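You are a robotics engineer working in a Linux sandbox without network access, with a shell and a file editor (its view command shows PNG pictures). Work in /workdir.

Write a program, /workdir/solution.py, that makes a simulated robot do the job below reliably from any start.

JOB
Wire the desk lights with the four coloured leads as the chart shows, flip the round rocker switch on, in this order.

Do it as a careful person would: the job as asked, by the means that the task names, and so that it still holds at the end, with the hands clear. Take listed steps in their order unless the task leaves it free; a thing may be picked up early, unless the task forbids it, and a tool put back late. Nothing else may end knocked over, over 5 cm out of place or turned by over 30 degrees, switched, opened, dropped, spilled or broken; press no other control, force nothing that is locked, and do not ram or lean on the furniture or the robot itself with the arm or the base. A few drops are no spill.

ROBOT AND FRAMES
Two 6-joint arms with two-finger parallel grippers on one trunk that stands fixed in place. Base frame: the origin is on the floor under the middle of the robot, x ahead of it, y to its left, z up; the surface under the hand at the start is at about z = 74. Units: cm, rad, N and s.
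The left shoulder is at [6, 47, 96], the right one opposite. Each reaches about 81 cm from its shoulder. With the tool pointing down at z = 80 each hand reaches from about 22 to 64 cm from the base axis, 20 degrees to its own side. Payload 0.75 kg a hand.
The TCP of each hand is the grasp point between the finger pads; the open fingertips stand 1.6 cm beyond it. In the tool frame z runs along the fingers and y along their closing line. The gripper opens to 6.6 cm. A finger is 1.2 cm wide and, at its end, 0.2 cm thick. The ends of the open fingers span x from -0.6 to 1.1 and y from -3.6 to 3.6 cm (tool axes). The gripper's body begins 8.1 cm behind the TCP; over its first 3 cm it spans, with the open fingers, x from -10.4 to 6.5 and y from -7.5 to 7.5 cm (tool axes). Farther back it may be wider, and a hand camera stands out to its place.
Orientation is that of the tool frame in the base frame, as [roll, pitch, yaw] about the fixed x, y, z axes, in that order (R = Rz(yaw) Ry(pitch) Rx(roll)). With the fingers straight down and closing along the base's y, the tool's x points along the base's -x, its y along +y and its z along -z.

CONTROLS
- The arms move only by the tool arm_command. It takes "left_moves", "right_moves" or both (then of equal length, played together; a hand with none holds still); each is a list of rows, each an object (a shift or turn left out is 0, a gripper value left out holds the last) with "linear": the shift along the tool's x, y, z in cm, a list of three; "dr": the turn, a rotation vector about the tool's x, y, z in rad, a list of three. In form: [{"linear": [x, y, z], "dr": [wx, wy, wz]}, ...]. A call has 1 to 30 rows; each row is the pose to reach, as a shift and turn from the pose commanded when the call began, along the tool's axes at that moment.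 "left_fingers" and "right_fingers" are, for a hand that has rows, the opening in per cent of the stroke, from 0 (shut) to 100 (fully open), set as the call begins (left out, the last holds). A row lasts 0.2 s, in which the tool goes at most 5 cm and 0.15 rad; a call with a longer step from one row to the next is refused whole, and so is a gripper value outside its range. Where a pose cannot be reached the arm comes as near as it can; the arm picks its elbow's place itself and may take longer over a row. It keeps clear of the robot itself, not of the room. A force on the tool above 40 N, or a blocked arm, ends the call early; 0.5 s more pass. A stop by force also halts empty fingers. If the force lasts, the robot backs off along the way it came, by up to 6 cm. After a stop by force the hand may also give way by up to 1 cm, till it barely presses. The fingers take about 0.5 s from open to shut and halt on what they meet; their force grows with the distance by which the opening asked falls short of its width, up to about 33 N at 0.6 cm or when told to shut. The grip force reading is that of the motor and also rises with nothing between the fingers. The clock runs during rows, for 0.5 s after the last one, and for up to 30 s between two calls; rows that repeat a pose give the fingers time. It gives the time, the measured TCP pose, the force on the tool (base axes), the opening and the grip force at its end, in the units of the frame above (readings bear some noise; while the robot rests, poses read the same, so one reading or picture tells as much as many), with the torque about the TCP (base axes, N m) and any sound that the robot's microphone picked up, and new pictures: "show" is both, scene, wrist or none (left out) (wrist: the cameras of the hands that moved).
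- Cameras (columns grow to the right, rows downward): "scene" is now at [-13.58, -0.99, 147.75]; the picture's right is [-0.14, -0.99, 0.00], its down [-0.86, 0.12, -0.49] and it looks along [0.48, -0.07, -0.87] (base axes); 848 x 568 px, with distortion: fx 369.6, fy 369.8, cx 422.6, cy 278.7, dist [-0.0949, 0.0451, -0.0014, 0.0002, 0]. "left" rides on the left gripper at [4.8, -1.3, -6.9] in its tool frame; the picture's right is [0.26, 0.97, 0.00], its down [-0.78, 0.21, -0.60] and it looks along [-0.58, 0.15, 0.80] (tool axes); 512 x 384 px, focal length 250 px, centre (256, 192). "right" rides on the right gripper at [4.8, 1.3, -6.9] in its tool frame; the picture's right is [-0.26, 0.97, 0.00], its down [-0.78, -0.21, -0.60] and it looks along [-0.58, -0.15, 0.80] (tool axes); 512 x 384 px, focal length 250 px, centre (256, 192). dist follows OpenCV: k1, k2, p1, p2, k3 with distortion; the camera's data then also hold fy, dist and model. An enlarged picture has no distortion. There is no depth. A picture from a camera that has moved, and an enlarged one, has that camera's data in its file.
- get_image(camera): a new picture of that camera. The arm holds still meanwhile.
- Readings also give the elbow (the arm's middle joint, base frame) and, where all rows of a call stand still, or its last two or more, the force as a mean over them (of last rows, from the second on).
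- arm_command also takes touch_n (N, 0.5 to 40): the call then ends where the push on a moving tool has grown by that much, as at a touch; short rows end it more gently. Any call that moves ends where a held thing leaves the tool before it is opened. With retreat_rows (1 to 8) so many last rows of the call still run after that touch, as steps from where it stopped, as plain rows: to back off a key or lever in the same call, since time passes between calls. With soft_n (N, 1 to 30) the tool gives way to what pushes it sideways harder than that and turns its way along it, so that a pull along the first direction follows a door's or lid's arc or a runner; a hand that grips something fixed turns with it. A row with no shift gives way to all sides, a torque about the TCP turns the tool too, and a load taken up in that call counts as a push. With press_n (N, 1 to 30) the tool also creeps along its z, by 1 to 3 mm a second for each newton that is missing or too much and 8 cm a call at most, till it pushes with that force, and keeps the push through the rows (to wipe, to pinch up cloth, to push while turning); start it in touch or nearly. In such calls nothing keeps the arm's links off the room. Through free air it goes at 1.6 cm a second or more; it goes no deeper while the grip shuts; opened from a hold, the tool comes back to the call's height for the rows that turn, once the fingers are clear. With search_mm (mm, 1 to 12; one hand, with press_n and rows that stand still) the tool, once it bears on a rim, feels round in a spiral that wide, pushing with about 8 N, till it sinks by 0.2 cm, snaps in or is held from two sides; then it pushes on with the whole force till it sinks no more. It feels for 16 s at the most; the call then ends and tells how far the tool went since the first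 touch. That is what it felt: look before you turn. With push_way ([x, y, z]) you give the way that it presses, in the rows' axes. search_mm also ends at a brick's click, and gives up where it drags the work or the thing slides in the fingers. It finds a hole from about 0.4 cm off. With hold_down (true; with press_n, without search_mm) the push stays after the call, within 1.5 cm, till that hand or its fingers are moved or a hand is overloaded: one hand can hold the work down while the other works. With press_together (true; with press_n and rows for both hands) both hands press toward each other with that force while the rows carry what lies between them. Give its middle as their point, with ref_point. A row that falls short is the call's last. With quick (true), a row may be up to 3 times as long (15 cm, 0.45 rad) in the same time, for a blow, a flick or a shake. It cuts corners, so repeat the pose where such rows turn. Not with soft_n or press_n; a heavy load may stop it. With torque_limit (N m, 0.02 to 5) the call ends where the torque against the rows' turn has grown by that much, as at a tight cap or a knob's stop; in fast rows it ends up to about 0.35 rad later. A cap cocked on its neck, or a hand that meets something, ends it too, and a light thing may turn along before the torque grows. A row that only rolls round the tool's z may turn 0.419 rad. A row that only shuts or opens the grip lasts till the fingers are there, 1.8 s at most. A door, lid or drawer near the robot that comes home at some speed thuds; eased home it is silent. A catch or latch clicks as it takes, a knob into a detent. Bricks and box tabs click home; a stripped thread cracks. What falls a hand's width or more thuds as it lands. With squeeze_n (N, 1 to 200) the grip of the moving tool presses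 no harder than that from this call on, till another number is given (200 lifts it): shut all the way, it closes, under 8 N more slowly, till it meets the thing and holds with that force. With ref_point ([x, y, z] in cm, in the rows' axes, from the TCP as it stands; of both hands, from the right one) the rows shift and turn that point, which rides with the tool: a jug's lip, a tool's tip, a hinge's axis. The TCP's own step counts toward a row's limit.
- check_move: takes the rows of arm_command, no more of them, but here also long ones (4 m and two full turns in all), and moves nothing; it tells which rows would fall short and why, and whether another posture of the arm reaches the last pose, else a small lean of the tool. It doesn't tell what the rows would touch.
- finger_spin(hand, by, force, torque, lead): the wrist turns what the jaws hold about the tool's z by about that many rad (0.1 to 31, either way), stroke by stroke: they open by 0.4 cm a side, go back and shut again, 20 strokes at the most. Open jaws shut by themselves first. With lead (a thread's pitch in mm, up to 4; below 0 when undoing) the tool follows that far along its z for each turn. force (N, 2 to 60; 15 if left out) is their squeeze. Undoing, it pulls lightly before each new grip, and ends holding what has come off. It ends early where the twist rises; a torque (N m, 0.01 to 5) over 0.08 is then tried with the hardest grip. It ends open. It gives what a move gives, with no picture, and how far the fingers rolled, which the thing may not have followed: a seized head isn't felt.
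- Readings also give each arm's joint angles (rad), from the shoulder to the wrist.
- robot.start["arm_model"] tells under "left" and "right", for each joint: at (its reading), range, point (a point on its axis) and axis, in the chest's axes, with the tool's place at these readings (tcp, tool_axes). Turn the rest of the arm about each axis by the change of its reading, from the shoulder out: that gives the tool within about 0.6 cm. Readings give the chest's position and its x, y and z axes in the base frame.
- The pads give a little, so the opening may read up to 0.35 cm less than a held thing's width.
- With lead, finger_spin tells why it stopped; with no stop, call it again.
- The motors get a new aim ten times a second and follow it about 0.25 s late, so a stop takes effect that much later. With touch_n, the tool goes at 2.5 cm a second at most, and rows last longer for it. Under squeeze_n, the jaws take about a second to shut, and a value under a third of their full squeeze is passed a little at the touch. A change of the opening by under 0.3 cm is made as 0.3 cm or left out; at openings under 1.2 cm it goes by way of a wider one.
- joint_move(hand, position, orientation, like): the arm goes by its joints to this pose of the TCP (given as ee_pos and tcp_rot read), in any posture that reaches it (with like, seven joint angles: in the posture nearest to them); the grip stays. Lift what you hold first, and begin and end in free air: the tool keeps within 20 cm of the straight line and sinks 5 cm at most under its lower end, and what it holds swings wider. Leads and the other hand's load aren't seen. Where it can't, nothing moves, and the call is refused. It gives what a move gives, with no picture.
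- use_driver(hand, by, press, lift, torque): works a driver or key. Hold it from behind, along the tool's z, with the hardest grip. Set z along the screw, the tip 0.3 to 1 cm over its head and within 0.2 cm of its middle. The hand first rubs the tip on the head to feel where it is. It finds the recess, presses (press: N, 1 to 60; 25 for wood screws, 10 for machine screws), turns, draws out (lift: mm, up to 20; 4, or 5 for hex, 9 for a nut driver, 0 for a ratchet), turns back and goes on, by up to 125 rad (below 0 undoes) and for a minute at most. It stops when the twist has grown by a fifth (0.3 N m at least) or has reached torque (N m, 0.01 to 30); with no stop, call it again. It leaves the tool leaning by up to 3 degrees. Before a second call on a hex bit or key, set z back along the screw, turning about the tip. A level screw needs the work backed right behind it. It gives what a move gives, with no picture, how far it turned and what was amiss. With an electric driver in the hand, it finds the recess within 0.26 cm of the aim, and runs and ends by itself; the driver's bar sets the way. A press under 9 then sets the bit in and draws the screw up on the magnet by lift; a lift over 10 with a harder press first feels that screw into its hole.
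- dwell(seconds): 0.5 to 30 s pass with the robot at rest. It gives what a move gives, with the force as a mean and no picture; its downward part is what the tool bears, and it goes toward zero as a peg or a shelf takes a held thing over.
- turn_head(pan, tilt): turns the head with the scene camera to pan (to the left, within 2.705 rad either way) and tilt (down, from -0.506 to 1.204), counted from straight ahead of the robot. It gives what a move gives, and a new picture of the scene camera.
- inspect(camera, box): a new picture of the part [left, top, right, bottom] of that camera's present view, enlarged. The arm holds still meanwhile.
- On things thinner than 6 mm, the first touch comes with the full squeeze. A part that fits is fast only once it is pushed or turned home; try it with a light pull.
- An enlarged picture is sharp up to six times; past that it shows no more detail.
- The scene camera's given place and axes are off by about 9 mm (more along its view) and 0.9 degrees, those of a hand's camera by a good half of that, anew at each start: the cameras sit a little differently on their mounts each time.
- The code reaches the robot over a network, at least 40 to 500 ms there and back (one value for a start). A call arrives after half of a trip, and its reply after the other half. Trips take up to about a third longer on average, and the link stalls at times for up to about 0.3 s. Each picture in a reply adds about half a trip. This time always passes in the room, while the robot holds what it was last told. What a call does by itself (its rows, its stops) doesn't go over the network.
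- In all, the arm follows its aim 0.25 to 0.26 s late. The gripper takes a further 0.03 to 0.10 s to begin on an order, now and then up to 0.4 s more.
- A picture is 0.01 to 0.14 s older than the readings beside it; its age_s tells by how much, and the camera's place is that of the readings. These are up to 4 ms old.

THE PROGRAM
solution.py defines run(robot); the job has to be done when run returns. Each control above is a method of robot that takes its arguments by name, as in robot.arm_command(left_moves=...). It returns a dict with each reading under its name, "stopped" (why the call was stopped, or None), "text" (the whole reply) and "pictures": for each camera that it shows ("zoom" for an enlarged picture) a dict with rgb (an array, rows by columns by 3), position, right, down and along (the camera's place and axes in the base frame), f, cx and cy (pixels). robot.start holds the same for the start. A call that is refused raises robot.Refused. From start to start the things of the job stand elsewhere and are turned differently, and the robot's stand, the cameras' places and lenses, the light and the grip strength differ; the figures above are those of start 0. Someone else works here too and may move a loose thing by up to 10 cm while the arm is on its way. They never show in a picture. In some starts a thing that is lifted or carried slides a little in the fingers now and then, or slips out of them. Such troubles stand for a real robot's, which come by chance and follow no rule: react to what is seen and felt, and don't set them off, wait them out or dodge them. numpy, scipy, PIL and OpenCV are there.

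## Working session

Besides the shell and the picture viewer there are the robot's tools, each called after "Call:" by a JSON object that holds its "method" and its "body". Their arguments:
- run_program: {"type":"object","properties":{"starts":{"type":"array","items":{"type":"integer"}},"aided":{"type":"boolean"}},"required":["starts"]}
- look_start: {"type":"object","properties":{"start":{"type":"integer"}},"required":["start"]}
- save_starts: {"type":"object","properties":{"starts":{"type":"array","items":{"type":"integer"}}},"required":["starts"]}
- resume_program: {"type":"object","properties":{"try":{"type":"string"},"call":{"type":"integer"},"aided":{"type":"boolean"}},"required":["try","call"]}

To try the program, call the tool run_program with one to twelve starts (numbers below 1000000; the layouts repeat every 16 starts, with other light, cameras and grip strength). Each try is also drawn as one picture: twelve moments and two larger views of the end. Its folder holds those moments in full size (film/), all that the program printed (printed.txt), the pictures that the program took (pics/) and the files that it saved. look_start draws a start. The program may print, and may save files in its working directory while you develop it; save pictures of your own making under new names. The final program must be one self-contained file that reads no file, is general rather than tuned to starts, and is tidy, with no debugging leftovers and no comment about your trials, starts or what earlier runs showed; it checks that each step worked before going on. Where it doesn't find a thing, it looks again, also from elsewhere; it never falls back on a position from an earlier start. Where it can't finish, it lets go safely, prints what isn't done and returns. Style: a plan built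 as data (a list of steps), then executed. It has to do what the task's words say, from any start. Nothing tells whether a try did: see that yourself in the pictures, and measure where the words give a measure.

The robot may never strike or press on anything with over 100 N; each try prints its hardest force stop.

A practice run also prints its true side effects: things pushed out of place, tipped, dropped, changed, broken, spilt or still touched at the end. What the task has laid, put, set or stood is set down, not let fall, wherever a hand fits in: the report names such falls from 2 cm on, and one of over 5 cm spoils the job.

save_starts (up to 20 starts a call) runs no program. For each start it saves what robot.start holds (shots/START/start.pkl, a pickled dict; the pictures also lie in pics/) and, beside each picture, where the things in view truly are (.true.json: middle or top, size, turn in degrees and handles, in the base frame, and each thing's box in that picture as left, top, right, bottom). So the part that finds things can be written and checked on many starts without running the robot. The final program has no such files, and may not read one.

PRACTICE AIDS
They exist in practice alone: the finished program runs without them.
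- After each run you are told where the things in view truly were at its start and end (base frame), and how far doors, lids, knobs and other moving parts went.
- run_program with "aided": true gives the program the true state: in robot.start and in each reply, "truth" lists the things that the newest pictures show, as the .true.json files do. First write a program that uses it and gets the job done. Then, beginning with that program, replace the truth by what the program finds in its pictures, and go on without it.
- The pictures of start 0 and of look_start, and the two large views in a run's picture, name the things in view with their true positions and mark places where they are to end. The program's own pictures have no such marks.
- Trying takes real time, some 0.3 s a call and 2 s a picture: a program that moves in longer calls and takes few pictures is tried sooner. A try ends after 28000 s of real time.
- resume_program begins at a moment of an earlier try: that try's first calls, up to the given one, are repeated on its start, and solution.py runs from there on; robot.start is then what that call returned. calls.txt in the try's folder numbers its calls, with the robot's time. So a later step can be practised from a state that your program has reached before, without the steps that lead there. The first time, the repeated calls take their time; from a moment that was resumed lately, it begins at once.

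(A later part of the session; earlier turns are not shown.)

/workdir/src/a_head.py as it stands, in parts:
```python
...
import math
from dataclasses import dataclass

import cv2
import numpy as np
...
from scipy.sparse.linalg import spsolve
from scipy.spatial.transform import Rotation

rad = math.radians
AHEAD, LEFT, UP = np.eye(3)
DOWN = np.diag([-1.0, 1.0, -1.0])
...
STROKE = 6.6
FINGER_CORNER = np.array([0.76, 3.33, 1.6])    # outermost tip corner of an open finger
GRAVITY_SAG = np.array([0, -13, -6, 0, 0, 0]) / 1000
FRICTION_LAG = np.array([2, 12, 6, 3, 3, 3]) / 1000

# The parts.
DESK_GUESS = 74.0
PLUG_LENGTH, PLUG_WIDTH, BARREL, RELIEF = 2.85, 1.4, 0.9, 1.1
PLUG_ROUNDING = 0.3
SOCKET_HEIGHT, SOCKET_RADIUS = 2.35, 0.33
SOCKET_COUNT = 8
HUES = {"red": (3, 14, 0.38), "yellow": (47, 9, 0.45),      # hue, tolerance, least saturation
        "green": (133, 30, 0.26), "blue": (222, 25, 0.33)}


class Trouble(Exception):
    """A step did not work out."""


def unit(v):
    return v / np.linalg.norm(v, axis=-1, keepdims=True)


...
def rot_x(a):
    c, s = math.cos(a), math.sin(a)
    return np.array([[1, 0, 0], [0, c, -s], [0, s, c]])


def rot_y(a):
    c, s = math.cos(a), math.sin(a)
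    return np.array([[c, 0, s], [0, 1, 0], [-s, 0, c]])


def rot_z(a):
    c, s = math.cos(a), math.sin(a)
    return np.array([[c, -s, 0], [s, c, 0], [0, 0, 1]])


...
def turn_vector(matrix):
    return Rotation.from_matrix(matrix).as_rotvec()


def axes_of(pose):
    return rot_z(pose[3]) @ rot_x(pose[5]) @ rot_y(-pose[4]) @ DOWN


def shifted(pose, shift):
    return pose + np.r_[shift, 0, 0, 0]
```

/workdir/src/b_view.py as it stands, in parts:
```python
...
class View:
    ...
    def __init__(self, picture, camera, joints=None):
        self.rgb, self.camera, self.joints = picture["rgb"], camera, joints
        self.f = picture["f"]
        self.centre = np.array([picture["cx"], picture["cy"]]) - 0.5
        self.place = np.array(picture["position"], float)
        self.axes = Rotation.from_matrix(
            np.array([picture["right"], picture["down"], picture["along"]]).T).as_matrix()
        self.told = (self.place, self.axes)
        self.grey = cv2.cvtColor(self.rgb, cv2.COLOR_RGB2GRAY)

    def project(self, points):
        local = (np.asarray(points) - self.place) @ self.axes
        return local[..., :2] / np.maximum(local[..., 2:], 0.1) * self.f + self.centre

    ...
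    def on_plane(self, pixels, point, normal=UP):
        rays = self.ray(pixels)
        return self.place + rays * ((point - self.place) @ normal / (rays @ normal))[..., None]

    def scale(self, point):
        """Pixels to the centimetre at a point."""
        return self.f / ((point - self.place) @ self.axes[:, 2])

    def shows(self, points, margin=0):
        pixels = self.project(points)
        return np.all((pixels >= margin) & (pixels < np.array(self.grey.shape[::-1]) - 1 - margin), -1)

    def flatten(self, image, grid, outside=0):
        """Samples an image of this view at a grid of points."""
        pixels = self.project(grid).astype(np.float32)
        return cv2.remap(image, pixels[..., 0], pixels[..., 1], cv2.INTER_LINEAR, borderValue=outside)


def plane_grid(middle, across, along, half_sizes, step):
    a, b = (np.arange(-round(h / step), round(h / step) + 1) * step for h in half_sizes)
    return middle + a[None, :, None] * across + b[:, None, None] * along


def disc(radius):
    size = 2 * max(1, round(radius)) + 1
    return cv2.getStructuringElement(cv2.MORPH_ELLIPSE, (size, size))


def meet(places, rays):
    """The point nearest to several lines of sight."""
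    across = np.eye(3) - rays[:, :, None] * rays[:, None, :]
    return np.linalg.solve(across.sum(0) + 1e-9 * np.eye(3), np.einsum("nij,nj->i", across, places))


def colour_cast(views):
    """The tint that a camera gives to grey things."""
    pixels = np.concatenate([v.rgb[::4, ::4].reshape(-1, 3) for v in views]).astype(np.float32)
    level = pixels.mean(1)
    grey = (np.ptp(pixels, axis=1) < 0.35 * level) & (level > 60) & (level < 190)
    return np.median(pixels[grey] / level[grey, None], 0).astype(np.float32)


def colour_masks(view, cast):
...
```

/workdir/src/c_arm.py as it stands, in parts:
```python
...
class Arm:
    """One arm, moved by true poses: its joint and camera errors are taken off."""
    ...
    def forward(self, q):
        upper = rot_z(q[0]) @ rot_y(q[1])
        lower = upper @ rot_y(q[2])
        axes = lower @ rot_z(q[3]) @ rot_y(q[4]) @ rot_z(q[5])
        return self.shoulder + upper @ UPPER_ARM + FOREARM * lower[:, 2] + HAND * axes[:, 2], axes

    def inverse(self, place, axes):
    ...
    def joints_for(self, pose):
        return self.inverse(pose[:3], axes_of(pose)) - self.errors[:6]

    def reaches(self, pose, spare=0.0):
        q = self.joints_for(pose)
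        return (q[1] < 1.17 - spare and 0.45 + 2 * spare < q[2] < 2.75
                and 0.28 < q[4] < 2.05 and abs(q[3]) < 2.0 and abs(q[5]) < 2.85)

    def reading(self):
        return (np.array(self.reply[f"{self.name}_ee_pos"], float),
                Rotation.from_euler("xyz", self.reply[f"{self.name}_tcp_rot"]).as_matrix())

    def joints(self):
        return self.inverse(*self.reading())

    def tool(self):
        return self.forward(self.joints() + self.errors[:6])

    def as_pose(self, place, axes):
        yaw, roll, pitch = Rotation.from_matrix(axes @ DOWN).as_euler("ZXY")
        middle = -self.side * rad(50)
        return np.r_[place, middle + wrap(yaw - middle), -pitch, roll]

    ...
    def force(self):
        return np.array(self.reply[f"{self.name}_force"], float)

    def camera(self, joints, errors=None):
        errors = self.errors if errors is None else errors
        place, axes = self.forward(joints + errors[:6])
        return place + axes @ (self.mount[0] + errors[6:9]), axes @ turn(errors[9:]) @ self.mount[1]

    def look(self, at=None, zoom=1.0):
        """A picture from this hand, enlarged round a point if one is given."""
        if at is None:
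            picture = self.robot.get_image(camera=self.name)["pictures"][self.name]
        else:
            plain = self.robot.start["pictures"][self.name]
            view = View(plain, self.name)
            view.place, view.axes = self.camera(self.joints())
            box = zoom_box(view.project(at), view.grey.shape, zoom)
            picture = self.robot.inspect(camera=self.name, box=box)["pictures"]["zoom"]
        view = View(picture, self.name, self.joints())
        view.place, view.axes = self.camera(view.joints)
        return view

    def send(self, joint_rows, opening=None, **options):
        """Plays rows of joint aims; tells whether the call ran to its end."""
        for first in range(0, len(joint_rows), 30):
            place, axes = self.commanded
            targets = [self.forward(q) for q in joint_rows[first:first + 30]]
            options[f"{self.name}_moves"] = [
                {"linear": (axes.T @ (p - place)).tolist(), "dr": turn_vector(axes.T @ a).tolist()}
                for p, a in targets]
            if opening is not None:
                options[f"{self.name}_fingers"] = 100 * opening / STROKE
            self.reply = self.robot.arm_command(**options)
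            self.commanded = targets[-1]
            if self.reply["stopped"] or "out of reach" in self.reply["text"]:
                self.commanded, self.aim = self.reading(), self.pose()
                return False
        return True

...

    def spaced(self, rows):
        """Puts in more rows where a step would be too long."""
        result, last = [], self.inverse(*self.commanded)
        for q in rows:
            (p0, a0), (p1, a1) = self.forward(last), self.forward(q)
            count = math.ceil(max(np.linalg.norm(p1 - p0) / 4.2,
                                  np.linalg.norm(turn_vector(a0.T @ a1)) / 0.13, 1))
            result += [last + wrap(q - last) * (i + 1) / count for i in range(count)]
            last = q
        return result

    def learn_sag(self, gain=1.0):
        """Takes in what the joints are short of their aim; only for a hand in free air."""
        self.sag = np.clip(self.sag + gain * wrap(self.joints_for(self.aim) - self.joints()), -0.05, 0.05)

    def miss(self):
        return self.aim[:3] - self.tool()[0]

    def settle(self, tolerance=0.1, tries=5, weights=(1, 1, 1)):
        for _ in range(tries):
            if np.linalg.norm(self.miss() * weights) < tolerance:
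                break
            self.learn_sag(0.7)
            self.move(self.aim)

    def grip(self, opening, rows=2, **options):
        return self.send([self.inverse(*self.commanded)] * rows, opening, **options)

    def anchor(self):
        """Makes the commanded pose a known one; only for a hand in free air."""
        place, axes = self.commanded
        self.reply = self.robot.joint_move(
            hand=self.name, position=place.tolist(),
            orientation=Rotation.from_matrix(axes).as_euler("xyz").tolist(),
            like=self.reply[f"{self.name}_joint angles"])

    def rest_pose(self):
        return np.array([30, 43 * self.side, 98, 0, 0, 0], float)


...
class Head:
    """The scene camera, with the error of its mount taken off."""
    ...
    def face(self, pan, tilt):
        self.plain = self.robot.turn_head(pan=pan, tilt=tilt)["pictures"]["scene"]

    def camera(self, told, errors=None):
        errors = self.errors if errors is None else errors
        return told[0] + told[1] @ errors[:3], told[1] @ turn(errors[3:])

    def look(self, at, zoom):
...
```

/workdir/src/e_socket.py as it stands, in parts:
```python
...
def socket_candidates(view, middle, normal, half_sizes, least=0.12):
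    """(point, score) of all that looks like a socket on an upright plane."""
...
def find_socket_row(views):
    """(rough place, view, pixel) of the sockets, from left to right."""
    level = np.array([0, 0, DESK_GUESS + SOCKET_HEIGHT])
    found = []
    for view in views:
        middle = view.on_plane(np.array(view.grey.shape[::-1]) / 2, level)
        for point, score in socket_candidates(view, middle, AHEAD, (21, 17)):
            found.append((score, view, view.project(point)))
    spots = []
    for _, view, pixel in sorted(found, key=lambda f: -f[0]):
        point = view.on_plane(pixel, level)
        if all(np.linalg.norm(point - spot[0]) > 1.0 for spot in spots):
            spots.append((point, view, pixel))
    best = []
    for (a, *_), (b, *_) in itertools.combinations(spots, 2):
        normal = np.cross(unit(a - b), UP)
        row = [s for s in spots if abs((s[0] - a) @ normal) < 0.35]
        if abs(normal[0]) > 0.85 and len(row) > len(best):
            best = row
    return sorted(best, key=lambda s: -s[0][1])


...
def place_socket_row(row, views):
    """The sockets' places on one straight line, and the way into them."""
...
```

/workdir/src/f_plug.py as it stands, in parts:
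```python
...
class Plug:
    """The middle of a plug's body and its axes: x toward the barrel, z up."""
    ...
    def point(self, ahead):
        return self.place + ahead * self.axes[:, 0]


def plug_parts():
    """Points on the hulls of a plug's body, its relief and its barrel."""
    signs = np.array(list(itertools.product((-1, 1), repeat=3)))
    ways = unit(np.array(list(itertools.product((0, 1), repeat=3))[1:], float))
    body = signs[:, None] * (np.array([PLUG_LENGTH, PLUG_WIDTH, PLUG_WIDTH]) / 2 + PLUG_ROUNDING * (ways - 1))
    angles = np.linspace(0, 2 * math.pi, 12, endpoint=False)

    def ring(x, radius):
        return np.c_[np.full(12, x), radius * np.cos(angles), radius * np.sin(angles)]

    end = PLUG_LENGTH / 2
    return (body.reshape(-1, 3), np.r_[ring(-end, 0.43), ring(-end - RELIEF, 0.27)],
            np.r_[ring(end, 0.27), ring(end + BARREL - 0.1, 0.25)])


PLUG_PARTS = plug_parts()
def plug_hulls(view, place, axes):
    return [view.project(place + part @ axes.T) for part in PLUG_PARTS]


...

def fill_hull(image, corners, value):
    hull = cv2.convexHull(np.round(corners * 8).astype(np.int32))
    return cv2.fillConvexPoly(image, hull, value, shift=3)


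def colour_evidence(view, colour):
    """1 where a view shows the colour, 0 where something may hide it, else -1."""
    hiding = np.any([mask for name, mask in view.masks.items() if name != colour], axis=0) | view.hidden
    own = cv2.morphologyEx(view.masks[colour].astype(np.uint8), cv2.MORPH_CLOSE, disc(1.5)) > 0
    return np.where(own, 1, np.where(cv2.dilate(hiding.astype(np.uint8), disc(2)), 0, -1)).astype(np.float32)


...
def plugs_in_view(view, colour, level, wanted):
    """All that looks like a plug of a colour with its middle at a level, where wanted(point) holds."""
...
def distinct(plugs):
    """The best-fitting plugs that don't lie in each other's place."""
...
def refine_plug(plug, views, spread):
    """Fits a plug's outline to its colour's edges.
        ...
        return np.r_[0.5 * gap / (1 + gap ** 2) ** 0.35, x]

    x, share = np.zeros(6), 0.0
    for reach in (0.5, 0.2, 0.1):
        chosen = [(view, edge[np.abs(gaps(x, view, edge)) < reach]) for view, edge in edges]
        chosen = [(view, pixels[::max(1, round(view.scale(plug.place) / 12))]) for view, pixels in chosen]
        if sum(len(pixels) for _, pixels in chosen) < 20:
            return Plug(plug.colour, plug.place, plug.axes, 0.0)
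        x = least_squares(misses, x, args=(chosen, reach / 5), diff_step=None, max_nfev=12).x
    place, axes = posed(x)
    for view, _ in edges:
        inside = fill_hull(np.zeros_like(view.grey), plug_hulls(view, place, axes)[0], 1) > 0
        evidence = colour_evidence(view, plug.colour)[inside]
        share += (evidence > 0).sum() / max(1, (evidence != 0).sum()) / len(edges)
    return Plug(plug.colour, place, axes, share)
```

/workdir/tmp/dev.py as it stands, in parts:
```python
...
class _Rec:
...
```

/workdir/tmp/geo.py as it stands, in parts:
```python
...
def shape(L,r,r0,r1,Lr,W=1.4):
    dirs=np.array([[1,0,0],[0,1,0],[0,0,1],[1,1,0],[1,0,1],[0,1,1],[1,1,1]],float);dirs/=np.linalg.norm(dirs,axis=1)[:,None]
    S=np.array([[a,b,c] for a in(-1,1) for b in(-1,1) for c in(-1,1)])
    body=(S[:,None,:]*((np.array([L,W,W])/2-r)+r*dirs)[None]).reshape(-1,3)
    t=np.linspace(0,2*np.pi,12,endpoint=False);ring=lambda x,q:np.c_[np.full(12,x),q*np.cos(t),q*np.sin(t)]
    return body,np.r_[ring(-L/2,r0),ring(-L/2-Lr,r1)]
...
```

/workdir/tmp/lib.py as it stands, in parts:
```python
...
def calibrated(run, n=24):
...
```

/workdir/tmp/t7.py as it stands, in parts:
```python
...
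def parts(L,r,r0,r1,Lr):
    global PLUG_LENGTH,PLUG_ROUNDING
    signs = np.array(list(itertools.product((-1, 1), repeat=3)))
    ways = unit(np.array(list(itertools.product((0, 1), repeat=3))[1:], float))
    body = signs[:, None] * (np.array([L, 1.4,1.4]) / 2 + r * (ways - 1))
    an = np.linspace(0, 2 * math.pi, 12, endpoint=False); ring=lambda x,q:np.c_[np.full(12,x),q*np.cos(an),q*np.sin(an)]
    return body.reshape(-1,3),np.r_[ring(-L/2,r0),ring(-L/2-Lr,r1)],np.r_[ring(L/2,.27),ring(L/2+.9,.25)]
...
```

View /workdir/tmp/o.png

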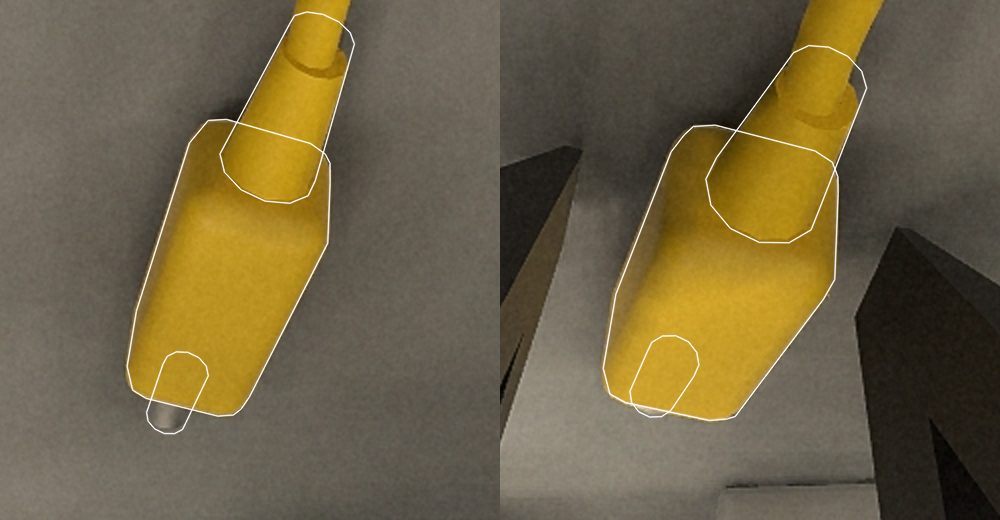

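```bash
cd /workdir; python3 - <<'EOF'
s=open('src/a_head.py').read()
i=s.index('# The parts.'); j=s.index('class Trouble')
s=s[:i]+'''# The parts.
DESK_GUESS = 74.0
PLUG_LENGTH, PLUG_WIDTH, PLUG_ROUNDING, BARREL, RELIEF = 2.84, 1.4, 0.29, 0.95, 0.9
SOCKET_COUNT, SOCKET_HEIGHT = 8, 2.35
BOX_HEIGHT, ROCKER_RADIUS = 4.75, 1.25
HUES = {"red": (3, 14, 0.38), "yellow": (47.5, 7, 0.5),     # hue, tolerance, least saturation
        "green": (133, 30, 0.26), "blue": (222, 25, 0.33)}

# The handling.
HOVER, CARRY = 5.0, 3.0                         # heights over a grasp on the desk
GRASP_OPENING = 2.4
PITCHES = np.radians([20, 15, 25, 10, 30, 5, 35])
ROLLS = np.radians([0, 8, 15, 21, 27])
SCENE_ZOOM = 5.5


'''+s[j:]
open('src/a_head.py','w').write(s)

s=open('src/f_plug.py').read()
s=s.replace("np.r_[ring(-end, 0.43), ring(-end - RELIEF, 0.27)]","np.r_[ring(-end, 0.45), ring(-end - RELIEF, 0.31)]")
s=s.replace(", diff_step=None","")
open('src/f_plug.py','w').write(s)

s=open('src/b_view.py').read()
s=s.replace('''        self.grey = cv2.cvtColor(self.rgb, cv2.COLOR_RGB2GRAY)
''','''        self.grey = cv2.cvtColor(self.rgb, cv2.COLOR_RGB2GRAY)
        self.masks = {}                                 # where each lead's colour shows
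        self.hidden = np.zeros(self.grey.shape, bool)   # where a finger is in the way
''')
s=s.replace('''def meet(''','''def fill_hull(image, corners, value):
    hull = cv2.convexHull(np.round(np.clip(corners, -1e4, 1e4) * 8).astype(np.int32))
    return cv2.fillConvexPoly(image, hull, value, shift=3)


def meet(''')
s=s.replace('''    def flatten(''','''    def region(self, points):
        """The pixels covered by the hull of some points."""
        return fill_hull(np.zeros_like(self.grey), self.project(points), 1) > 0

    def flatten(''')
open('src/b_view.py','w').write(s)
s=open('src/f_plug.py').read()
i=s.index('def fill_hull'); j=s.index('def colour_evidence')
s=s[:i]+s[j:]
s=s.replace("inside = fill_hull(np.zeros_like(view.grey), plug_hulls(view, place, axes)[0], 1) > 0\n        evidence = colour_evidence(view, plug.colour)[inside]","evidence = colour_evidence(view, plug.colour)[view.region(place + PLUG_PARTS[0] @ axes.T)]")
s=s.replace('''        return self.place + ahead * self.axes[:, 0]
''','''        return self.place + ahead * self.axes[:, 0]

    def box(self, along, across, up):
        """The corners of a box given by its ranges in the plug's own axes."""
        return self.place + np.array(list(itertools.product(along, across, up))) @ self.axes.T
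''')
s=s.rstrip()+'''


def landing_for(view, plug, attempt):
    """How far behind a plug's middle the fingers can come down, and whether a cable lies over its front."""
    outline = view.region(plug.place + PLUG_PARTS[0] @ plug.axes.T) | view.region(
        plug.place + PLUG_PARTS[1] @ plug.axes.T)
    own = cv2.dilate(outline.astype(np.uint8), disc(0.12 * view.scale(plug.place))) > 0
    busy = np.any(list(view.masks.values()), axis=0) & ~own

    def load(along, across):
        return (busy & view.region(plug.box(along, across, (-0.6, 0.6)))).sum() / view.scale(plug.place) ** 2

    costs = {back: 0.03 * abs(back) + sum(load((-back - 0.7, -back + 0.6), (side, 1.4 * side)) for side in (1, -1))
             for back in (0, -0.5, 0.6, 1.2, 1.8, 2.4, 3.0, 3.6)}
    ranked = sorted(costs, key=costs.get)
    covered = load((-0.3, PLUG_LENGTH / 2 + BARREL), (-1.2, 1.2)) > 0.15
    return ranked[attempt // 2 % 3], covered


'''
open('src/f_plug.py','w').write(s)

s=open('src/c_arm.py').read()
s=s.replace('''        view.place, view.axes = self.camera(view.joints)
        return view
''','''        view.place, view.axes = self.camera(view.joints)
        place, axes = self.tool()
        for side in (-self.side, self.side)[:1 if self.width() < 2 else 2]:
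            finger = (FINGER_HULL + LEFT * self.width() / 2) * [1, side, 1]
            view.hidden |= view.region(place + finger @ axes.T)
        return view
''')
i=s.index('    def send('); j=s.index('    def spaced(')
s=s[:i]+'''    def command(self, rows, **options):
        """One call of the arm; tells whether it ran to its end."""
        self.reply = self.robot.arm_command(**{f"{self.name}_moves": rows}, **options)
        if self.reply["stopped"]:
            self.commanded, self.aim = self.reading(), self.pose()
        return not self.reply["stopped"]

    def send(self, joint_rows, opening=None):
        """Plays rows of joint aims."""
        options = {} if opening is None else {f"{self.name}_fingers": 100 * opening / STROKE}
        for first in range(0, len(joint_rows), 30):
            place, axes = self.commanded
            targets = [self.forward(q) for q in joint_rows[first:first + 30]]
            rows = [{"linear": (axes.T @ (p - place)).tolist(), "dr": turn_vector(axes.T @ a).tolist()}
                    for p, a in targets]
            if not self.command(rows, **options):
                raise Trouble(self.reply["stopped"])
            self.commanded = targets[-1]

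    def eased(self, pose):
        """A pose near the given one that the arm reaches."""
        pose = pose.copy()
        for _ in range(40):
            if self.reaches(pose, -0.03):
                break
            if self.joints_for(pose)[4] < 0.28:
                pose[4:] *= 0.93
            else:
                pose[:2] += 0.4 * unit(self.shoulder[:2] - pose[:2])
        return pose

    def move(self, *poses, step=3.0, opening=None):
        """Goes through poses in straight lines, leading each joint by its friction lag."""
        path = []
        for start, end in zip((self.aim,) + poses, poses):
            count = math.ceil(max(np.linalg.norm(end[:3] - start[:3]) / step,
                                  np.linalg.norm(end[3:] - start[3:]) / 0.09, 1))
            path += [start + (end - start) * (i + 1) / count for i in range(count)]
        if len(path) > 2:
            path[-1:] = [0.3 * path[-2] + 0.7 * path[-1], path[-1]]
        path = [self.eased(pose) for pose in path]
        rows, last = [], self.joints()
        for pose in path:
            q = self.joints_for(pose)
            moving = np.abs(q - last) > 0.002
            self.lag[moving] = np.sign(q - last)[moving]
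            last = np.where(moving, q, last)
            rows.append(q + self.sag + self.lag * FRICTION_LAG)
        self.aim = path[-1]
        self.send(self.spaced(rows), opening)

'''+s[j:]
s=s.replace('''    def grip(self, opening, rows=2, **options):
        return self.send([self.inverse(*self.commanded)] * rows, opening, **options)
''','''    def grip(self, opening):
        self.command([{}] * 3, **{f"{self.name}_fingers": 100 * opening / STROKE})

    def press(self, way, force, rows=5, **options):
        """Creeps along a direction till the tool pushes with a force."""
        self.command([{}] * rows, press_n=force, push_way=(self.tool()[1].T @ way).tolist(), **options)
        self.commanded, self.aim = self.reading(), self.pose()

    def heard(self):
        return self.reply.get("heard") or ""
''')
s=s.replace('''    def rest_pose(self):
        return np.array([30, 43 * self.side, 98, 0, 0, 0], float)
''','''    def park(self):
        """Goes up and out of the scene camera's view, with the fingers open."""
        rest = np.array([30, 43 * self.side, 98, 0, 0, 0], float)
        if np.linalg.norm(self.aim - rest) > 0.01:
            self.move(shifted(self.aim, max(0, 86 - self.aim[2]) * UP))
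            self.move(rest, step=4.0, opening=STROKE)
            self.anchor()
''')
open('src/c_arm.py','w').write(s)
s=open('src/a_head.py').read()
s=s.replace("GRAVITY_SAG =",'''FINGER_HULL = np.array([[0.8, -0.03, 1.75], [-0.7, -0.03, 1.75], [0.8, 0.3, 1.75], [-0.7, 0.3, 1.75],
                        [1.1, -0.03, -3], [-1, -0.03, -3], [2, 3, -3], [-1, 3, -3]])
GRAVITY_SAG =''')
open('src/a_head.py','w').write(s)
EOF
cat > src/g_panel.py <<'EOF'
# --------------------------------------------------------------------------- chart and switch

def chart_colours(view, point):
    """The colours of the chart's plug symbols from left to right, or None.

    The chart draws the sockets in the order in which they stand."""
    names = list(view.masks)
    labels = sum((k + 1) * view.masks[name].astype(int) for k, name in enumerate(names))
    scale, votes = view.scale(point), []
    for row in labels:
        runs = [(label, len(list(run))) for label, run in itertools.groupby(row.tolist())]
        colours = tuple(names[label - 1] for label, length in runs if label and 0.25 < length / scale < 2)
        if sorted(colours) == sorted(2 * names):
            votes.append(colours)
    best = max(set(votes), key=votes.count, default=None)
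    return best if votes.count(best) > 0.6 * scale else None


def find_rocker(view, middle, inward, half_sizes):
    """The middle of the round rocker on a level plane and the way to its ON side, or None."""
    step, left = 0.05, np.cross(UP, inward)
    grid = plane_grid(middle, left, inward, half_sizes, step)
    flat = view.flatten(view.grey, grid).astype(np.float32)
    reach = round(1.7 / step)
    radius = np.hypot(*np.mgrid[-reach:reach + 1, -reach:reach + 1]) * step
    pattern = np.clip((radius - ROCKER_RADIUS) / step, 0, 1).astype(np.float32)
    contrast = cv2.matchTemplate(flat, pattern, cv2.TM_CCOEFF_NORMED)
    _, score, _, (column, row) = cv2.minMaxLoc(contrast)
    if score < 0.75:
        return None
    centre = grid[row + reach, column + reach]
    label_lengths = {}
    for side in (1, -1):
        label = view.flatten(view.grey, plane_grid(centre + 2.75 * side * left, left, inward, (1.25, 0.5), step))
        ink = np.flatnonzero(label.min(0) < 0.65 * np.median(label))
        label_lengths[side] = np.ptp(ink) if len(ink) else math.inf
    return centre, min(label_lengths, key=label_lengths.get) * left       # "ON" is shorter than "OFF"


EOF
cat > src/h_job.py <<'EOF'
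# --------------------------------------------------------------------------- the job

@dataclass
class Survey:
    """What the scene camera shows of the leads."""
    loose: list         # plugs that lie on the desk
    gaps: dict          # for each socket with its plug in it, how far that stands out
    clutter: dict       # for each colour, points of the desk that its lead covers


class Job:
    def __init__(self, robot):
        self.robot = robot
        self.arms = [Arm(robot, "left"), Arm(robot, "right")]
        self.head = Head(robot)
        self.casts = {}
        self.scouting, self.row = [], []
        self.colours = self.sockets = self.inward = None
        self.held = {}      # for each hand that holds one, the plug in the tool's frame

    # ----------------------------------------------------------------------- getting to know the desk

    def paint(self, view):
        view.masks = colour_masks(view, self.casts[view.camera])
        return view

    def park(self, attempt=0):
        for arm in self.arms:
            arm.park()

    def find_sockets(self, attempt):
        self.head.face(0.0, 0.85 - 0.05 * attempt)
        ahead, side = [(53, 0), (47, 9), (61, -9)][attempt % 3]
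        self.scouting = [self.head.look(np.array([ahead, side + y, DESK_GUESS + SOCKET_HEIGHT]), SCENE_ZOOM)
                         for y in (31, -2, -35, 62, -66)[:5 if attempt else 3]]
        self.casts["scene"] = colour_cast(self.scouting)
        self.row = find_socket_row(self.scouting)
        if len(self.row) != SOCKET_COUNT:
            raise Trouble(f"{len(self.row)} sockets seen")

    def read_chart(self, attempt):
        point = np.mean([spot[0] for spot in self.row], axis=0) + [15, (0, 12, -12)[attempt % 3], 11]
        view = self.paint(self.head.look(point, 2.8 if attempt else 3.5))
        self.colours = chart_colours(view, point)
        if self.colours is None:
            raise Trouble("the chart's plug symbols were not made out")
        self.scouting.append(view)

    def calibrate(self, attempt):
        """Has each hand look over its half of the boxes, and works out where the hands truly are."""
        views = list(self.scouting)
        for arm, (end, *_) in zip(self.arms, (self.row[0], self.row[-1])):
            stations = CALIBRATION_POSES if attempt % 2 == 0 else CALIBRATION_POSES[::-1]
            for y, (back, height, yaw, pitch) in zip(np.linspace(end[1], -3 * arm.side, len(stations)), stations):
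                arm.move(np.array([end[0] - back, y, DESK_GUESS + height, rad(yaw) * arm.side, rad(pitch), 0]),
                         opening=STROKE)
                views.append(arm.look())
            arm.park()
            self.casts[arm.name] = colour_cast(views[-len(stations):])
        support = calibrate(self.arms, self.head, views)
        if min(support.get(name, 0) for name in self.casts) < 50:
            raise Trouble("too few features agree between the cameras")
        self.sockets, self.inward = place_socket_row(self.row, views)

    def level(self, point):
        """The desk's height near a point."""
        return np.interp(point[1], self.sockets[::-1, 1], self.sockets[::-1, 2]) - SOCKET_HEIGHT

    def room(self, point):
        """How far a point is in front of the boxes."""
        return (self.sockets.mean(0) - point) @ self.inward

    def seated(self, socket, gap=0.0, roll=0.0):
        """A plug on a socket's axis, its body a gap away from the box."""
        return Plug(self.colours[socket], self.sockets[socket] - (PLUG_LENGTH / 2 + gap) * self.inward,
                    rot_z(math.atan2(self.inward[1], self.inward[0])) @ rot_x(roll))

    def survey(self, colours):
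        """Looks the desk over for the plugs of some colours; widens the search where one is missing."""
        self.park()
        middle, views, found = self.sockets.mean(0) - SOCKET_HEIGHT * UP, [], []
        for spots in SURVEY_SPOTS:
            fresh = [self.paint(self.head.look(np.array([middle[0] - back, y, middle[2]]), SCENE_ZOOM))
                     for back, y in spots]
            views += fresh
            found += [plug for view in fresh for colour in colours for plug in plugs_in_view(
                view, colour, self.level(view.middle(middle)) + PLUG_WIDTH / 2, lambda p: self.room(p) > 1)]
            gaps = {socket: self.gap_at(socket, views) for socket, colour in enumerate(self.colours)
                    if colour in colours}
            gaps = {socket: gap for socket, gap in gaps.items() if gap is not None}
            loose = []
            for colour in colours:
                free = 2 - sum(self.colours[socket] == colour for socket in gaps)
                loose += distinct([p for p in found if p.colour == colour and p.fit > 0.4
                                   and self.room(p.place) > 1])[:free]
            if len(loose) + len(gaps) == 2 * len(colours):
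                break
        clutter = {colour: np.concatenate([view.on_plane(np.argwhere(view.masks[colour])[::12, ::-1], middle + 0.3 * UP)
                                           for view in views]) for colour in HUES}
        return Survey(loose, gaps, clutter)

    def gap_at(self, socket, views):
        """How far the right plug stands out of a socket, or None if it is not in it."""
        guess = self.seated(socket, 0.15)
        views = [view for view in views if view.shows(guess.box((-2.4, 1.5), (-1, 1), (0,))).all()]
        front = guess.box((0.2, 0.9), (-0.4, 0.4), (0.2,))
        if not views or views[0].masks[guess.colour][views[0].region(front)].mean() < 0.3:
            return None
        plug = refine_plug(guess, views[:1], (0.5, 0.15, 0.02, 0.3, 0.03, 0.05))
        return self.room(plug.place) - PLUG_LENGTH / 2 if plug.fit > 0.7 else None

    # ----------------------------------------------------------------------- planning a plug's way

    def grasp(self, arm, plug, pitch, lift=0.0):
        """The pose that has a lying plug's middle between the fingertips."""
        height = self.level(plug.place) + 0.1 + lift + 1.6 * math.cos(pitch) + 0.6 * abs(math.sin(pitch))
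        place = plug.place - (height - self.level(plug.place) - PLUG_WIDTH / 2) * math.tan(pitch) * rot_z(plug.heading)[:, 0]
        return arm.as_pose(np.r_[place[:2], height], axes_of([0, 0, 0, plug.heading, pitch, 0]))

    def carrying(self, arm, held, goal):
        """The pose that puts a held plug at a goal."""
        axes = goal.axes @ held.axes.T
        return arm.as_pose(goal.place - axes @ held.place, axes)

    def can_pick(self, arm, plug, pitch, spare=0.04):
        pose = self.grasp(arm, plug, pitch)
        return arm.reaches(pose, spare) and arm.reaches(shifted(pose, HOVER * UP), spare)

    def roll_for(self, arm, socket, held, spare=0.07):
        """The least roll about the socket's axis with which an arm gets a held plug there, or None."""
        for roll in -arm.side * ROLLS:
            if all(arm.reaches(self.carrying(arm, held, self.seated(socket, gap, roll)), spare) for gap in (-0.5, 4)):
                return roll
        return None

    def ways_in(self, socket):
        """The (arm, pitch) pairs that can serve a socket, the most upright first."""
        ways = [(abs(roll) + 0.02 * rank, arm, pitch) for arm in self.arms for rank, pitch in enumerate(PITCHES)
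                for roll in [self.roll_for(arm, socket, usual_hold(pitch))] if roll is not None]
        return [(arm, pitch) for _, arm, pitch in sorted(ways, key=lambda way: way[0])]

    def free_spot(self, arm, plug, pitch, survey, takers):
        """Where an arm can lay a plug down clear of the leads, within reach of one of some (arm, pitch) pairs."""
        clutter = np.concatenate([
            points[np.linalg.norm(points - plug.place, axis=1) > (8 if colour == plug.colour else 0)]
            for colour, points in survey.clutter.items()])
        tree = KDTree(clutter[:, :2])
        tethers = [self.sockets[socket] - 6 * self.inward for socket in survey.gaps]
        spots = []
        for back, y, heading in itertools.product(np.arange(7, 27, 1.5), np.arange(-18, 19, 1.5), np.radians(range(-45, 46, 15))):
            place = np.array([self.sockets[:, 0].mean() - back, y, 0])
            spot = Plug(plug.colour, place + (self.level(place) + PLUG_WIDTH / 2) * UP, rot_z(heading))
            clearance = tree.query([spot.point(t)[:2] for t in (-1.5, 0, 1.5)])[0].min()
            strain = sum(max(0, np.linalg.norm(spot.point(-6) - tether) - 24) for tether in tethers)
            spots.append((min(clearance, 2.6) - 0.02 * np.linalg.norm(spot.place - plug.place)
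                          - 0.3 * abs(heading) - 0.15 * strain, spot))
        for _, spot in sorted(spots, key=lambda s: -s[0]):
            if self.can_pick(arm, spot, pitch) and any(self.can_pick(a, spot, p, 0.16) for a, p in takers):
                return spot
        raise Trouble("no place was found to pass the plug on")

    # ----------------------------------------------------------------------- handling plugs

    def pick(self, arm, plug, pitch, attempt):
        """Takes a plug up from the desk, after a close look at it."""
        hover = shifted(self.grasp(arm, plug, pitch), HOVER * UP)
        arm.move(shifted(hover, 5 * UP), hover, step=4.0, opening=STROKE)
        arm.learn_sag(0.5)
        view = self.paint(arm.look(plug.point(-0.7), 1.7))
        near = [p for p in plugs_in_view(view, plug.colour, self.level(plug.place) + PLUG_WIDTH / 2,
                                         lambda point: np.linalg.norm(point - plug.place) < 4)
                if np.linalg.norm(p.place - plug.place) < 1.5 and p.fit > 0.35]
        if not near:
            raise Trouble(f"the {plug.colour} plug is not where it was seen")
        plug = refine_plug(max(near, key=lambda p: p.fit + 0.1 * p.axes[:, 0] @ plug.axes[:, 0]),
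                           [view], (0.4, 0.4, 0.03, 0.05, 0.03, 0.2))
        if plug.fit < 0.8 or not self.can_pick(arm, plug, pitch, -0.02):
            raise Trouble(f"the {plug.colour} plug does not lie as it seemed")
        back, covered = landing_for(view, plug, attempt)
        along = rot_z(plug.heading)[:, 0]
        pose = self.grasp(arm, plug, pitch, 0.35 * (attempt % 2))
        if back < 0.7:
            pose, back = shifted(pose, -back * along), 0
        landing = shifted(pose, -back * along)
        arm.move(shifted(landing, -2.2 * axes_of(pose)[:, 2]), opening=GRASP_OPENING)
        arm.settle(0.12, 3)
        arm.move(landing, pose, step=0.6)
        arm.grip(0)
        place, axes = arm.tool()
        self.held[arm] = Plug(plug.colour, axes.T @ (plug.place - place) * [1, 0, 1], usual_hold(arm.pose()[4]).axes)
        if not PLUG_WIDTH - 0.3 < arm.width() < PLUG_WIDTH + 0.05:
            arm.grip(GRASP_OPENING)
            del self.held[arm]
            raise Trouble(f"the fingers did not close on the {plug.colour} plug alone")
        if covered:
            arm.move(shifted(pose, 0.3 * UP), shifted(pose, 0.3 * UP - 4 * along), step=1.0)
        arm.move(shifted(arm.aim, CARRY * UP), step=1.2)

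    def carry(self, arm, goal):
        """Brings the held plug over to a goal, keeping low but clear of the boxes and what is plugged in."""
        end = self.carrying(arm, self.held[arm], goal)
        height = arm.aim[2]
        stops = [shifted(pose, (height - pose[2]) * UP - max(0, 9 - self.room(pose[:3])) * self.inward)
                 for pose in (arm.aim, end)]
        arm.move(*stops, shifted(end, (max(height - 1.0, end[2]) - end[2]) * UP), step=2.5)
        self.check_hold(arm)

    def check_hold(self, arm):
        if arm.width() < PLUG_WIDTH / 2:
            raise Trouble(f"the {self.held[arm].colour} plug slipped out")

    def measure_hold(self, arm):
        """Looks how the plug sits between the fingers now."""
        held = self.held[arm]
        place, axes = arm.tool()
        view = self.paint(arm.look(place + axes @ held.place, 2.4))
        fits = []
        for ahead, tilt in ((0, 0), (0.5, 0), (-0.5, 0), (0, 0.3), (0, -0.3)):
            guess = Plug(held.colour, place + axes @ held.point(ahead), axes @ held.axes @ rot_y(tilt))
            fits.append(refine_plug(guess, [view], (0.3, 0.05, 0.15, 0.015, 0.15, 0.015)))
            if fits[-1].fit > 0.96:
                break
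        plug = max(fits, key=lambda p: p.fit)
        if plug.fit < 0.85:
            raise Trouble(f"the {held.colour} plug sits askew in the fingers")
        tilt = turn_vector((axes @ held.axes).T @ plug.axes)[1]
        self.held[arm] = Plug(held.colour, axes.T @ (plug.place - place) * [1, 0, 1], held.axes @ rot_y(tilt))

    def lay_down(self, arm, spot):
        """Sets the held plug on the desk."""
        self.carry(arm, spot)
        pose = self.carrying(arm, self.held[arm], spot)
        pose[2] = max(pose[2], self.grasp(arm, spot, pose[4])[2] - 0.05)
        arm.learn_sag(0.5)
        arm.move(shifted(pose, 0.6 * UP), pose, step=0.8)
        self.let_go(arm)

    def let_go(self, arm):
        arm.grip(GRASP_OPENING)
        self.held.pop(arm, None)
        arm.move(shifted(arm.aim, -3 * axes_of(arm.aim)[:, 2]), step=1.0)

    def insert(self, arm, socket):
        """Feels the held plug into a socket and pushes it home."""
        roll = self.roll_for(arm, socket, self.held[arm], 0.03)
        if roll is None:
            raise Trouble("the socket is out of reach with this hold")

        def pose(gap):
            return self.carrying(arm, self.held[arm], self.seated(socket, gap, roll))

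        self.carry(arm, self.seated(socket, 4, roll))
        for width in (4, 6, 8):
            arm.move(pose(3), step=1.0)
            self.measure_hold(arm)
            arm.learn_sag(0.6)
            arm.move(pose(BARREL + 0.45), step=0.6)
            arm.settle(0.08, 3, (0.3, 1, 1))
            for options in ({"force": 22, "search_mm": width}, {"force": 30, "rows": 15}):
                arm.press(self.inward, **options)
                short = (pose(0)[:3] - arm.tool()[0]) @ self.inward
                if "snap" in arm.heard():
                    self.let_go(arm)
                    return
                if short > BARREL - 0.12:
                    break
            self.check_hold(arm)
            arm.move(shifted(arm.aim, -1.5 * self.inward), step=0.5)
        raise Trouble("the plug did not snap in")

    def plug_in(self, socket, attempt):
        """Gets a plug of the right colour into a socket, by way of the other hand if need be."""
        colour, ways = self.colours[socket], self.ways_in(socket)
        partner = next(s for s, c in enumerate(self.colours) if c == colour and s != socket)
        passed = None
        for _ in range(4):
            survey = self.survey([colour])
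            if socket in survey.gaps:
                if survey.gaps[socket] > 0.35:
                    raise Trouble("the plug is not right in")
                return
            if not survey.loose:
                raise Trouble(f"no loose {colour} plug is in sight")
            plugs = sorted(survey.loose, key=lambda p: p.place[1], reverse=socket < partner)
            plug = (plugs[attempt // 2 % len(plugs)] if passed is None
                    else min(plugs, key=lambda p: np.linalg.norm(p.place - passed.place)))
            direct = [(arm, pitch) for arm, pitch in ways if self.can_pick(arm, plug, pitch)]
            if direct:
                self.pick(direct[0][0], plug, direct[0][1], attempt)
                self.insert(direct[0][0], socket)
                continue
            helpers = [(arm, pitch) for pitch in np.r_[PITCHES, 0, -0.2, -0.4] for arm in self.arms
                       if self.can_pick(arm, plug, pitch)]
            if not helpers:
                raise Trouble(f"the {colour} plug lies out of reach")
            arm, pitch = helpers[0]
            passed = self.free_spot(arm, plug, pitch, survey, ways[:3])
            self.pick(arm, plug, pitch, attempt)
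            self.lay_down(arm, passed)
        raise Trouble("the plug is still not in")

    def check_wiring(self, attempt):
        """Makes sure that every plug is still home."""
        gaps = self.survey(list(HUES)).gaps
        for socket in range(SOCKET_COUNT):
            if gaps.get(socket, math.inf) > 0.35:
                self.plug_in(socket, attempt)
                raise Trouble(f"the plug in socket {socket + 1} had come loose")

    # ----------------------------------------------------------------------- the switch

    def switch_on(self, attempt):
        self.park()
        middle = self.sockets.mean(0) + (BOX_HEIGHT - SOCKET_HEIGHT) * UP + 4 * self.inward
        for aside in (0, 25, -25):
            spot = middle + aside * LEFT
            found = find_rocker(self.head.look(spot, SCENE_ZOOM), spot, self.inward, (16, 4))
            if found:
                break
        else:
            raise Trouble("the rocker was not seen")
        centre, on_side = found
        arm = self.arms[int(centre[1] < 0)]
        reach = centre - arm.shoulder

        def pose(height):
            angles = np.r_[math.atan2(reach[1], reach[0]), rad(36), 0]
            tip = centre + 0.5 * on_side + height * UP
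            return np.r_[tip - axes_of(np.r_[0, 0, 0, angles]) @ [0.6, 0, 1.6], angles]

        arm.move(shifted(pose(8), -3 * self.inward), pose(3.5), step=4.0, opening=STROKE)
        arm.learn_sag(0.6)
        close = find_rocker(arm.look(centre, 1.5), centre, self.inward, (3, 3))
        if close:
            centre = close[0]
        arm.move(pose(1.8), opening=0, step=0.8)
        arm.settle(0.1, 4)
        arm.press(-UP, 12 + 8 * attempt, rows=20)
        print(arm.reply['text'][-300:], centre, found, close, arm.tool()[0] - pose(0)[:3])
        arm.move(pose(4), step=1.0)
        self.park()
        self.head.look(middle, 2)

    # ----------------------------------------------------------------------- when something goes wrong

    def recover(self):
        """Sets down what is held and takes the hands out of the way."""
        for arm in self.arms:
            for _ in range(3):
                try:
                    if arm in self.held and arm.width() > PLUG_WIDTH / 2:
                        place = arm.aim[:3] - max(0, 10 - self.room(arm.aim[:3])) * self.inward
                        place[2] = self.level(place) + PLUG_WIDTH / 2
                        self.lay_down(arm, Plug(self.held[arm].colour, place, rot_z(arm.aim[3])))
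                    self.held.pop(arm, None)
                    arm.park()
                    break
                except (Trouble, self.robot.Refused) as trouble:
                    print(f"{arm.name} hand: {trouble}")


def usual_hold(pitch):
    """A level plug in the frame of a hand that took it with some pitch."""
    return Plug("", np.array([0, 0, 1.1]), (rot_y(-pitch) @ DOWN).T)


EOF
cat > src/i_plan.py <<'EOF'
# --------------------------------------------------------------------------- the plan

@dataclass
class Step:
    what: str
    action: object      # called with the number of the attempt
    attempts: int = 3
    vital: bool = True  # nothing can follow if it fails


def preparation(job):
    return [Step("move the hands out of the view", job.park),
            Step("find the sockets", job.find_sockets),
            Step("read the chart", job.read_chart),
            Step("calibrate the hands and cameras", job.calibrate),
            Step("find the leads", job.find_leads)]


def wiring(job):
    plugging = [Step(f"plug the {job.colours[socket]} lead into socket {socket + 1} from the left",
                     partial(job.plug_in, socket), 6, vital=False) for socket in job.order]
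    return plugging + [Step("have all the plugs right in", job.check_wiring, 8),
                       Step("flip the rocker switch on", job.switch_on),
                       Step("take the hands away", job.park)]


def execute(job, plan):
    """Carries out the steps in turn; returns those that are not done."""
    failed = []
    for index, step in enumerate(plan):
        for attempt in range(step.attempts):
            try:
                step.action(attempt)
                break
            except (Trouble, job.robot.Refused) as trouble:
                print(f"Trying to {step.what}: {trouble}")
                job.recover()
        else:
            if step.vital:
                return failed + plan[index:]
            failed.append(step)
    return []


def run(robot):
    job = Job(robot)
    left = [step.what for step in execute(job, preparation(job))]
    if left:
        left += ["wire the lights", "flip the rocker switch on"]
    else:
        left = [step.what for step in execute(job, wiring(job))]
    print("Not done: " + "; ".join(left) if left else "The lights are wired and switched on.")
EOF
python3 - <<'EOF'
s=open('/workdir/src/h_job.py').read()
s=s.replace('''    def level(self, point):''','''    def find_leads(self, attempt):
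        """Orders the sockets so that as few loose plugs as possible get a wired lead laid over them."""
        loose = self.survey(list(HUES)).loose
        ends = {colour: [s for s, c in enumerate(self.colours) if c == colour] for colour in HUES}
        lying = {colour: [p.place[1] for p in loose if p.colour == colour] for colour in HUES}
        if not all(lying.values()):
            raise Trouble("a lead is not in sight")

        def covered(order):
            return sum(self.sockets[ends[first][1], 1] - 4 < y < self.sockets[ends[first][0], 1] + 4
                       for first, later in itertools.combinations(order, 2) for y in lying[later])

        self.order = [socket for colour in min(itertools.permutations(HUES), key=covered)
                      for socket in sorted(ends[colour], key=lambda s: -abs(self.sockets[s, 1] - np.mean(lying[colour])))]

    def level(self, point):''')
s=s.replace("self.colours = self.sockets = self.inward = None","self.colours = self.sockets = self.inward = self.order = None")
open('/workdir/src/h_job.py','w').write(s)
s=open('/workdir/src/a_head.py').read()
s=s.replace("SCENE_ZOOM = 5.5\n",'''
# The looking.
SCENE_ZOOM = 5.5
CALIBRATION_POSES = [       # distance from the boxes, height over the desk, yaw and pitch in degrees
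    (10, 8, -15, 22), (14, 16, -30, 30), (8, 14, 0, 5), (9, 6, -10, 25), (16, 12, 15, 30),
    (8, 11, -25, 10), (11, 6, 10, 25), (14, 18, 20, 15), (12, 9, -20, 28), (17, 12, 5, 12)]
SURVEY_SPOTS = [            # distance from the boxes and y, from the likeliest places on
    [(11, 30), (11, 0), (11, -30)], [(32, 27), (32, 0), (32, -27)], [(11, 56), (11, -56), (32, 52), (32, -52)]]
''')
s=s.replace("from dataclasses import dataclass\n","from dataclasses import dataclass\nfrom functools import partial\n").replace("from scipy.spatial.transform","from scipy.spatial import KDTree\nfrom scipy.spatial.transform")
open('/workdir/src/a_head.py','w').write(s)
s=open('/workdir/src/b_view.py').read()
s=s.replace('''    def scale(self, point):''','''    def middle(self, point):
        """What the picture's middle shows of the level plane through a point."""
        return self.on_plane(np.array(self.grey.shape[::-1]) / 2, point)

    def scale(self, point):''')
open('/workdir/src/b_view.py','w').write(s)
s=open('/workdir/src/e_socket.py').read()
s=s.replace("        middle = view.on_plane(np.array(view.grey.shape[::-1]) / 2, level)\n","").replace("socket_candidates(view, middle, AHEAD, (21, 17))","socket_candidates(view, view.middle(level), AHEAD, (21, 17))")
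open('/workdir/src/e_socket.py','w').write(s)
EOF
cat > tmp/trace.py <<'EOF'
def _d(x):
    if isinstance(x, Plug): return f'<{x.colour} {x.place} {np.degrees(x.heading):.0f} fit {x.fit:.2f}>'
    if isinstance(x, Arm): return x.name
    if isinstance(x, Survey): return f'{" ".join(map(_d, x.loose))} gaps ' + str({k: round(float(v), 2) for k, v in x.gaps.items()})
    if isinstance(x, (float, np.floating)): return f'{x:.2f}'
    if isinstance(x, (View, list)): return '..'
    return str(x)
_R = [None]
def _wrap(owner, name, pre=None, post=None):
    f = getattr(owner, name) if owner else globals()[name]
    def g(*a, **k):
        if pre: print(f'[{_R[0].n}]', name, pre(*a, **k))
        r = f(*a, **k)
        if post: print(f'[{_R[0].n}]  ', name, '->', post(r, *a, **k))
        return r
    if owner: setattr(owner, name, g)
    else: globals()[name] = g
_args = lambda s, *a, **k: ' '.join(map(_d, a))
for _n in ('pick', 'insert', 'lay_down', 'plug_in', 'switch_on'): _wrap(Job, _n, _args)
_wrap(Job, 'survey', None, lambda r, *a: _d(r))
_wrap(Job, 'find_leads', None, lambda r, s, *a: (s.colours, s.order, s.sockets[[0, -1]].ravel()))
_wrap(None, 'calibrate', None, lambda r, *a: r)
_wrap(None, 'landing_for', None, lambda r, v, p, a: f'{_d(p)} {r}')
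_wrap(Job, 'measure_hold', None, lambda r, s, arm: f'{s.held[arm].place} pitch {np.degrees(math.atan2(s.held[arm].axes[2, 0], -s.held[arm].axes[0, 0])):.1f}')
_wrap(Arm, 'grip', None, lambda r, s, o: f'{o} width {s.width()} miss {s.miss()}')
_wrap(Arm, 'press', lambda s, *a, **k: f'{k} miss {s.miss()} pose {np.degrees(s.aim[3:])}', lambda r, s, *a, **k: f"{s.heard()} went {s.reply.get(f'the {s.name} tool went since the first touch')} at {s.tool()[0]} t {s.reply['time_s']}")
_run = run
def run(robot):
    _R[0] = _Rec(robot); t = _time.time()
    import sys, traceback
    out = sys.stdout; sys.stdout = open('log.txt', 'w', buffering=1)
    try: _run(_R[0])
    except Exception: traceback.print_exc(file=sys.stdout)
    finally: sys.stdout = out
    L = open('log.txt').read().split('\n')
    print(*[l[:150] for l in L if l.startswith(('Trying', 'Not done', 'The lights')) or 'Error' in l][-8:], f'real {_time.time() - t:.0f}', sep='\n')
EOF
./build.sh tmp/dev.py tmp/trace.py
python3 - <<'EOF'
exec(open('/workdir/tmp/lib.py').read())
c=load('008_start0'); print([k for k in c[88][2].keys() if 'left' not in k or 'went' in k], c[88][2].get('heard'))
for st in (0,9,2,5,11,14):
    c,A,h,V=calibrated(f'006_start{st}')
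    S,inw=place_socket_row(find_socket_row(V[:3]),V)
    m=S.mean(0)+(BOX_HEIGHT-SOCKET_HEIGHT)*UP+4*inw
    print(chart_colours(V[3],S.mean(0)+[15,0,11]), [x-y for x,y in zip(find_rocker(V[1],m,inw,(16,4)),(S[4:6].mean(0),0))])
EOF
```

```text
1350 solution.py
['stopped', 'text', 'time_s', 'right_ee_pos', 'right_tcp_rot', 'right_force', 'right_mean force', 'right_torque', 'right_grip_width', 'right_grip_force', 'right_joint angles', 'right_elbow', 'the left tool went since the first touch', 'chest position', 'chest axes', 'head pan, tilt', 'heard', 'truth', 'pictures'] snap
('blue', 'blue', 'yellow', 'green', 'yellow', 'red', 'green', 'red') [array([ 3.65, -0.06,  2.39]), array([-0., -1.,  0.])]
('blue', 'blue', 'yellow', 'green', 'yellow', 'red', 'green', 'red') [array([ 3.6 , -0.07,  2.39]), array([-0.01, -1.  ,  0.  ])]
('blue', 'blue', 'yellow', 'green', 'yellow', 'red', 'green', 'red') [array([ 3.55, -0.05,  2.39]), array([-0.01, -1.  ,  0.  ])]
('blue', 'blue', 'yellow', 'green', 'yellow', 'red', 'green', 'red') [array([ 3.55, -0.  ,  2.4 ]), array([-0., -1.,  0.])]
('blue', 'blue', 'yellow', 'green', 'yellow', 'red', 'green', 'red') [array([ 3.55, -0.01,  2.4 ]), array([ 0., -1., -0.])]
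('blue', 'blue', 'yellow', 'green', 'yellow', 'red', 'green', 'red') [array([ 3.6 , -0.04,  2.4 ]), array([-0.01, -1.  ,  0.  ])]
```

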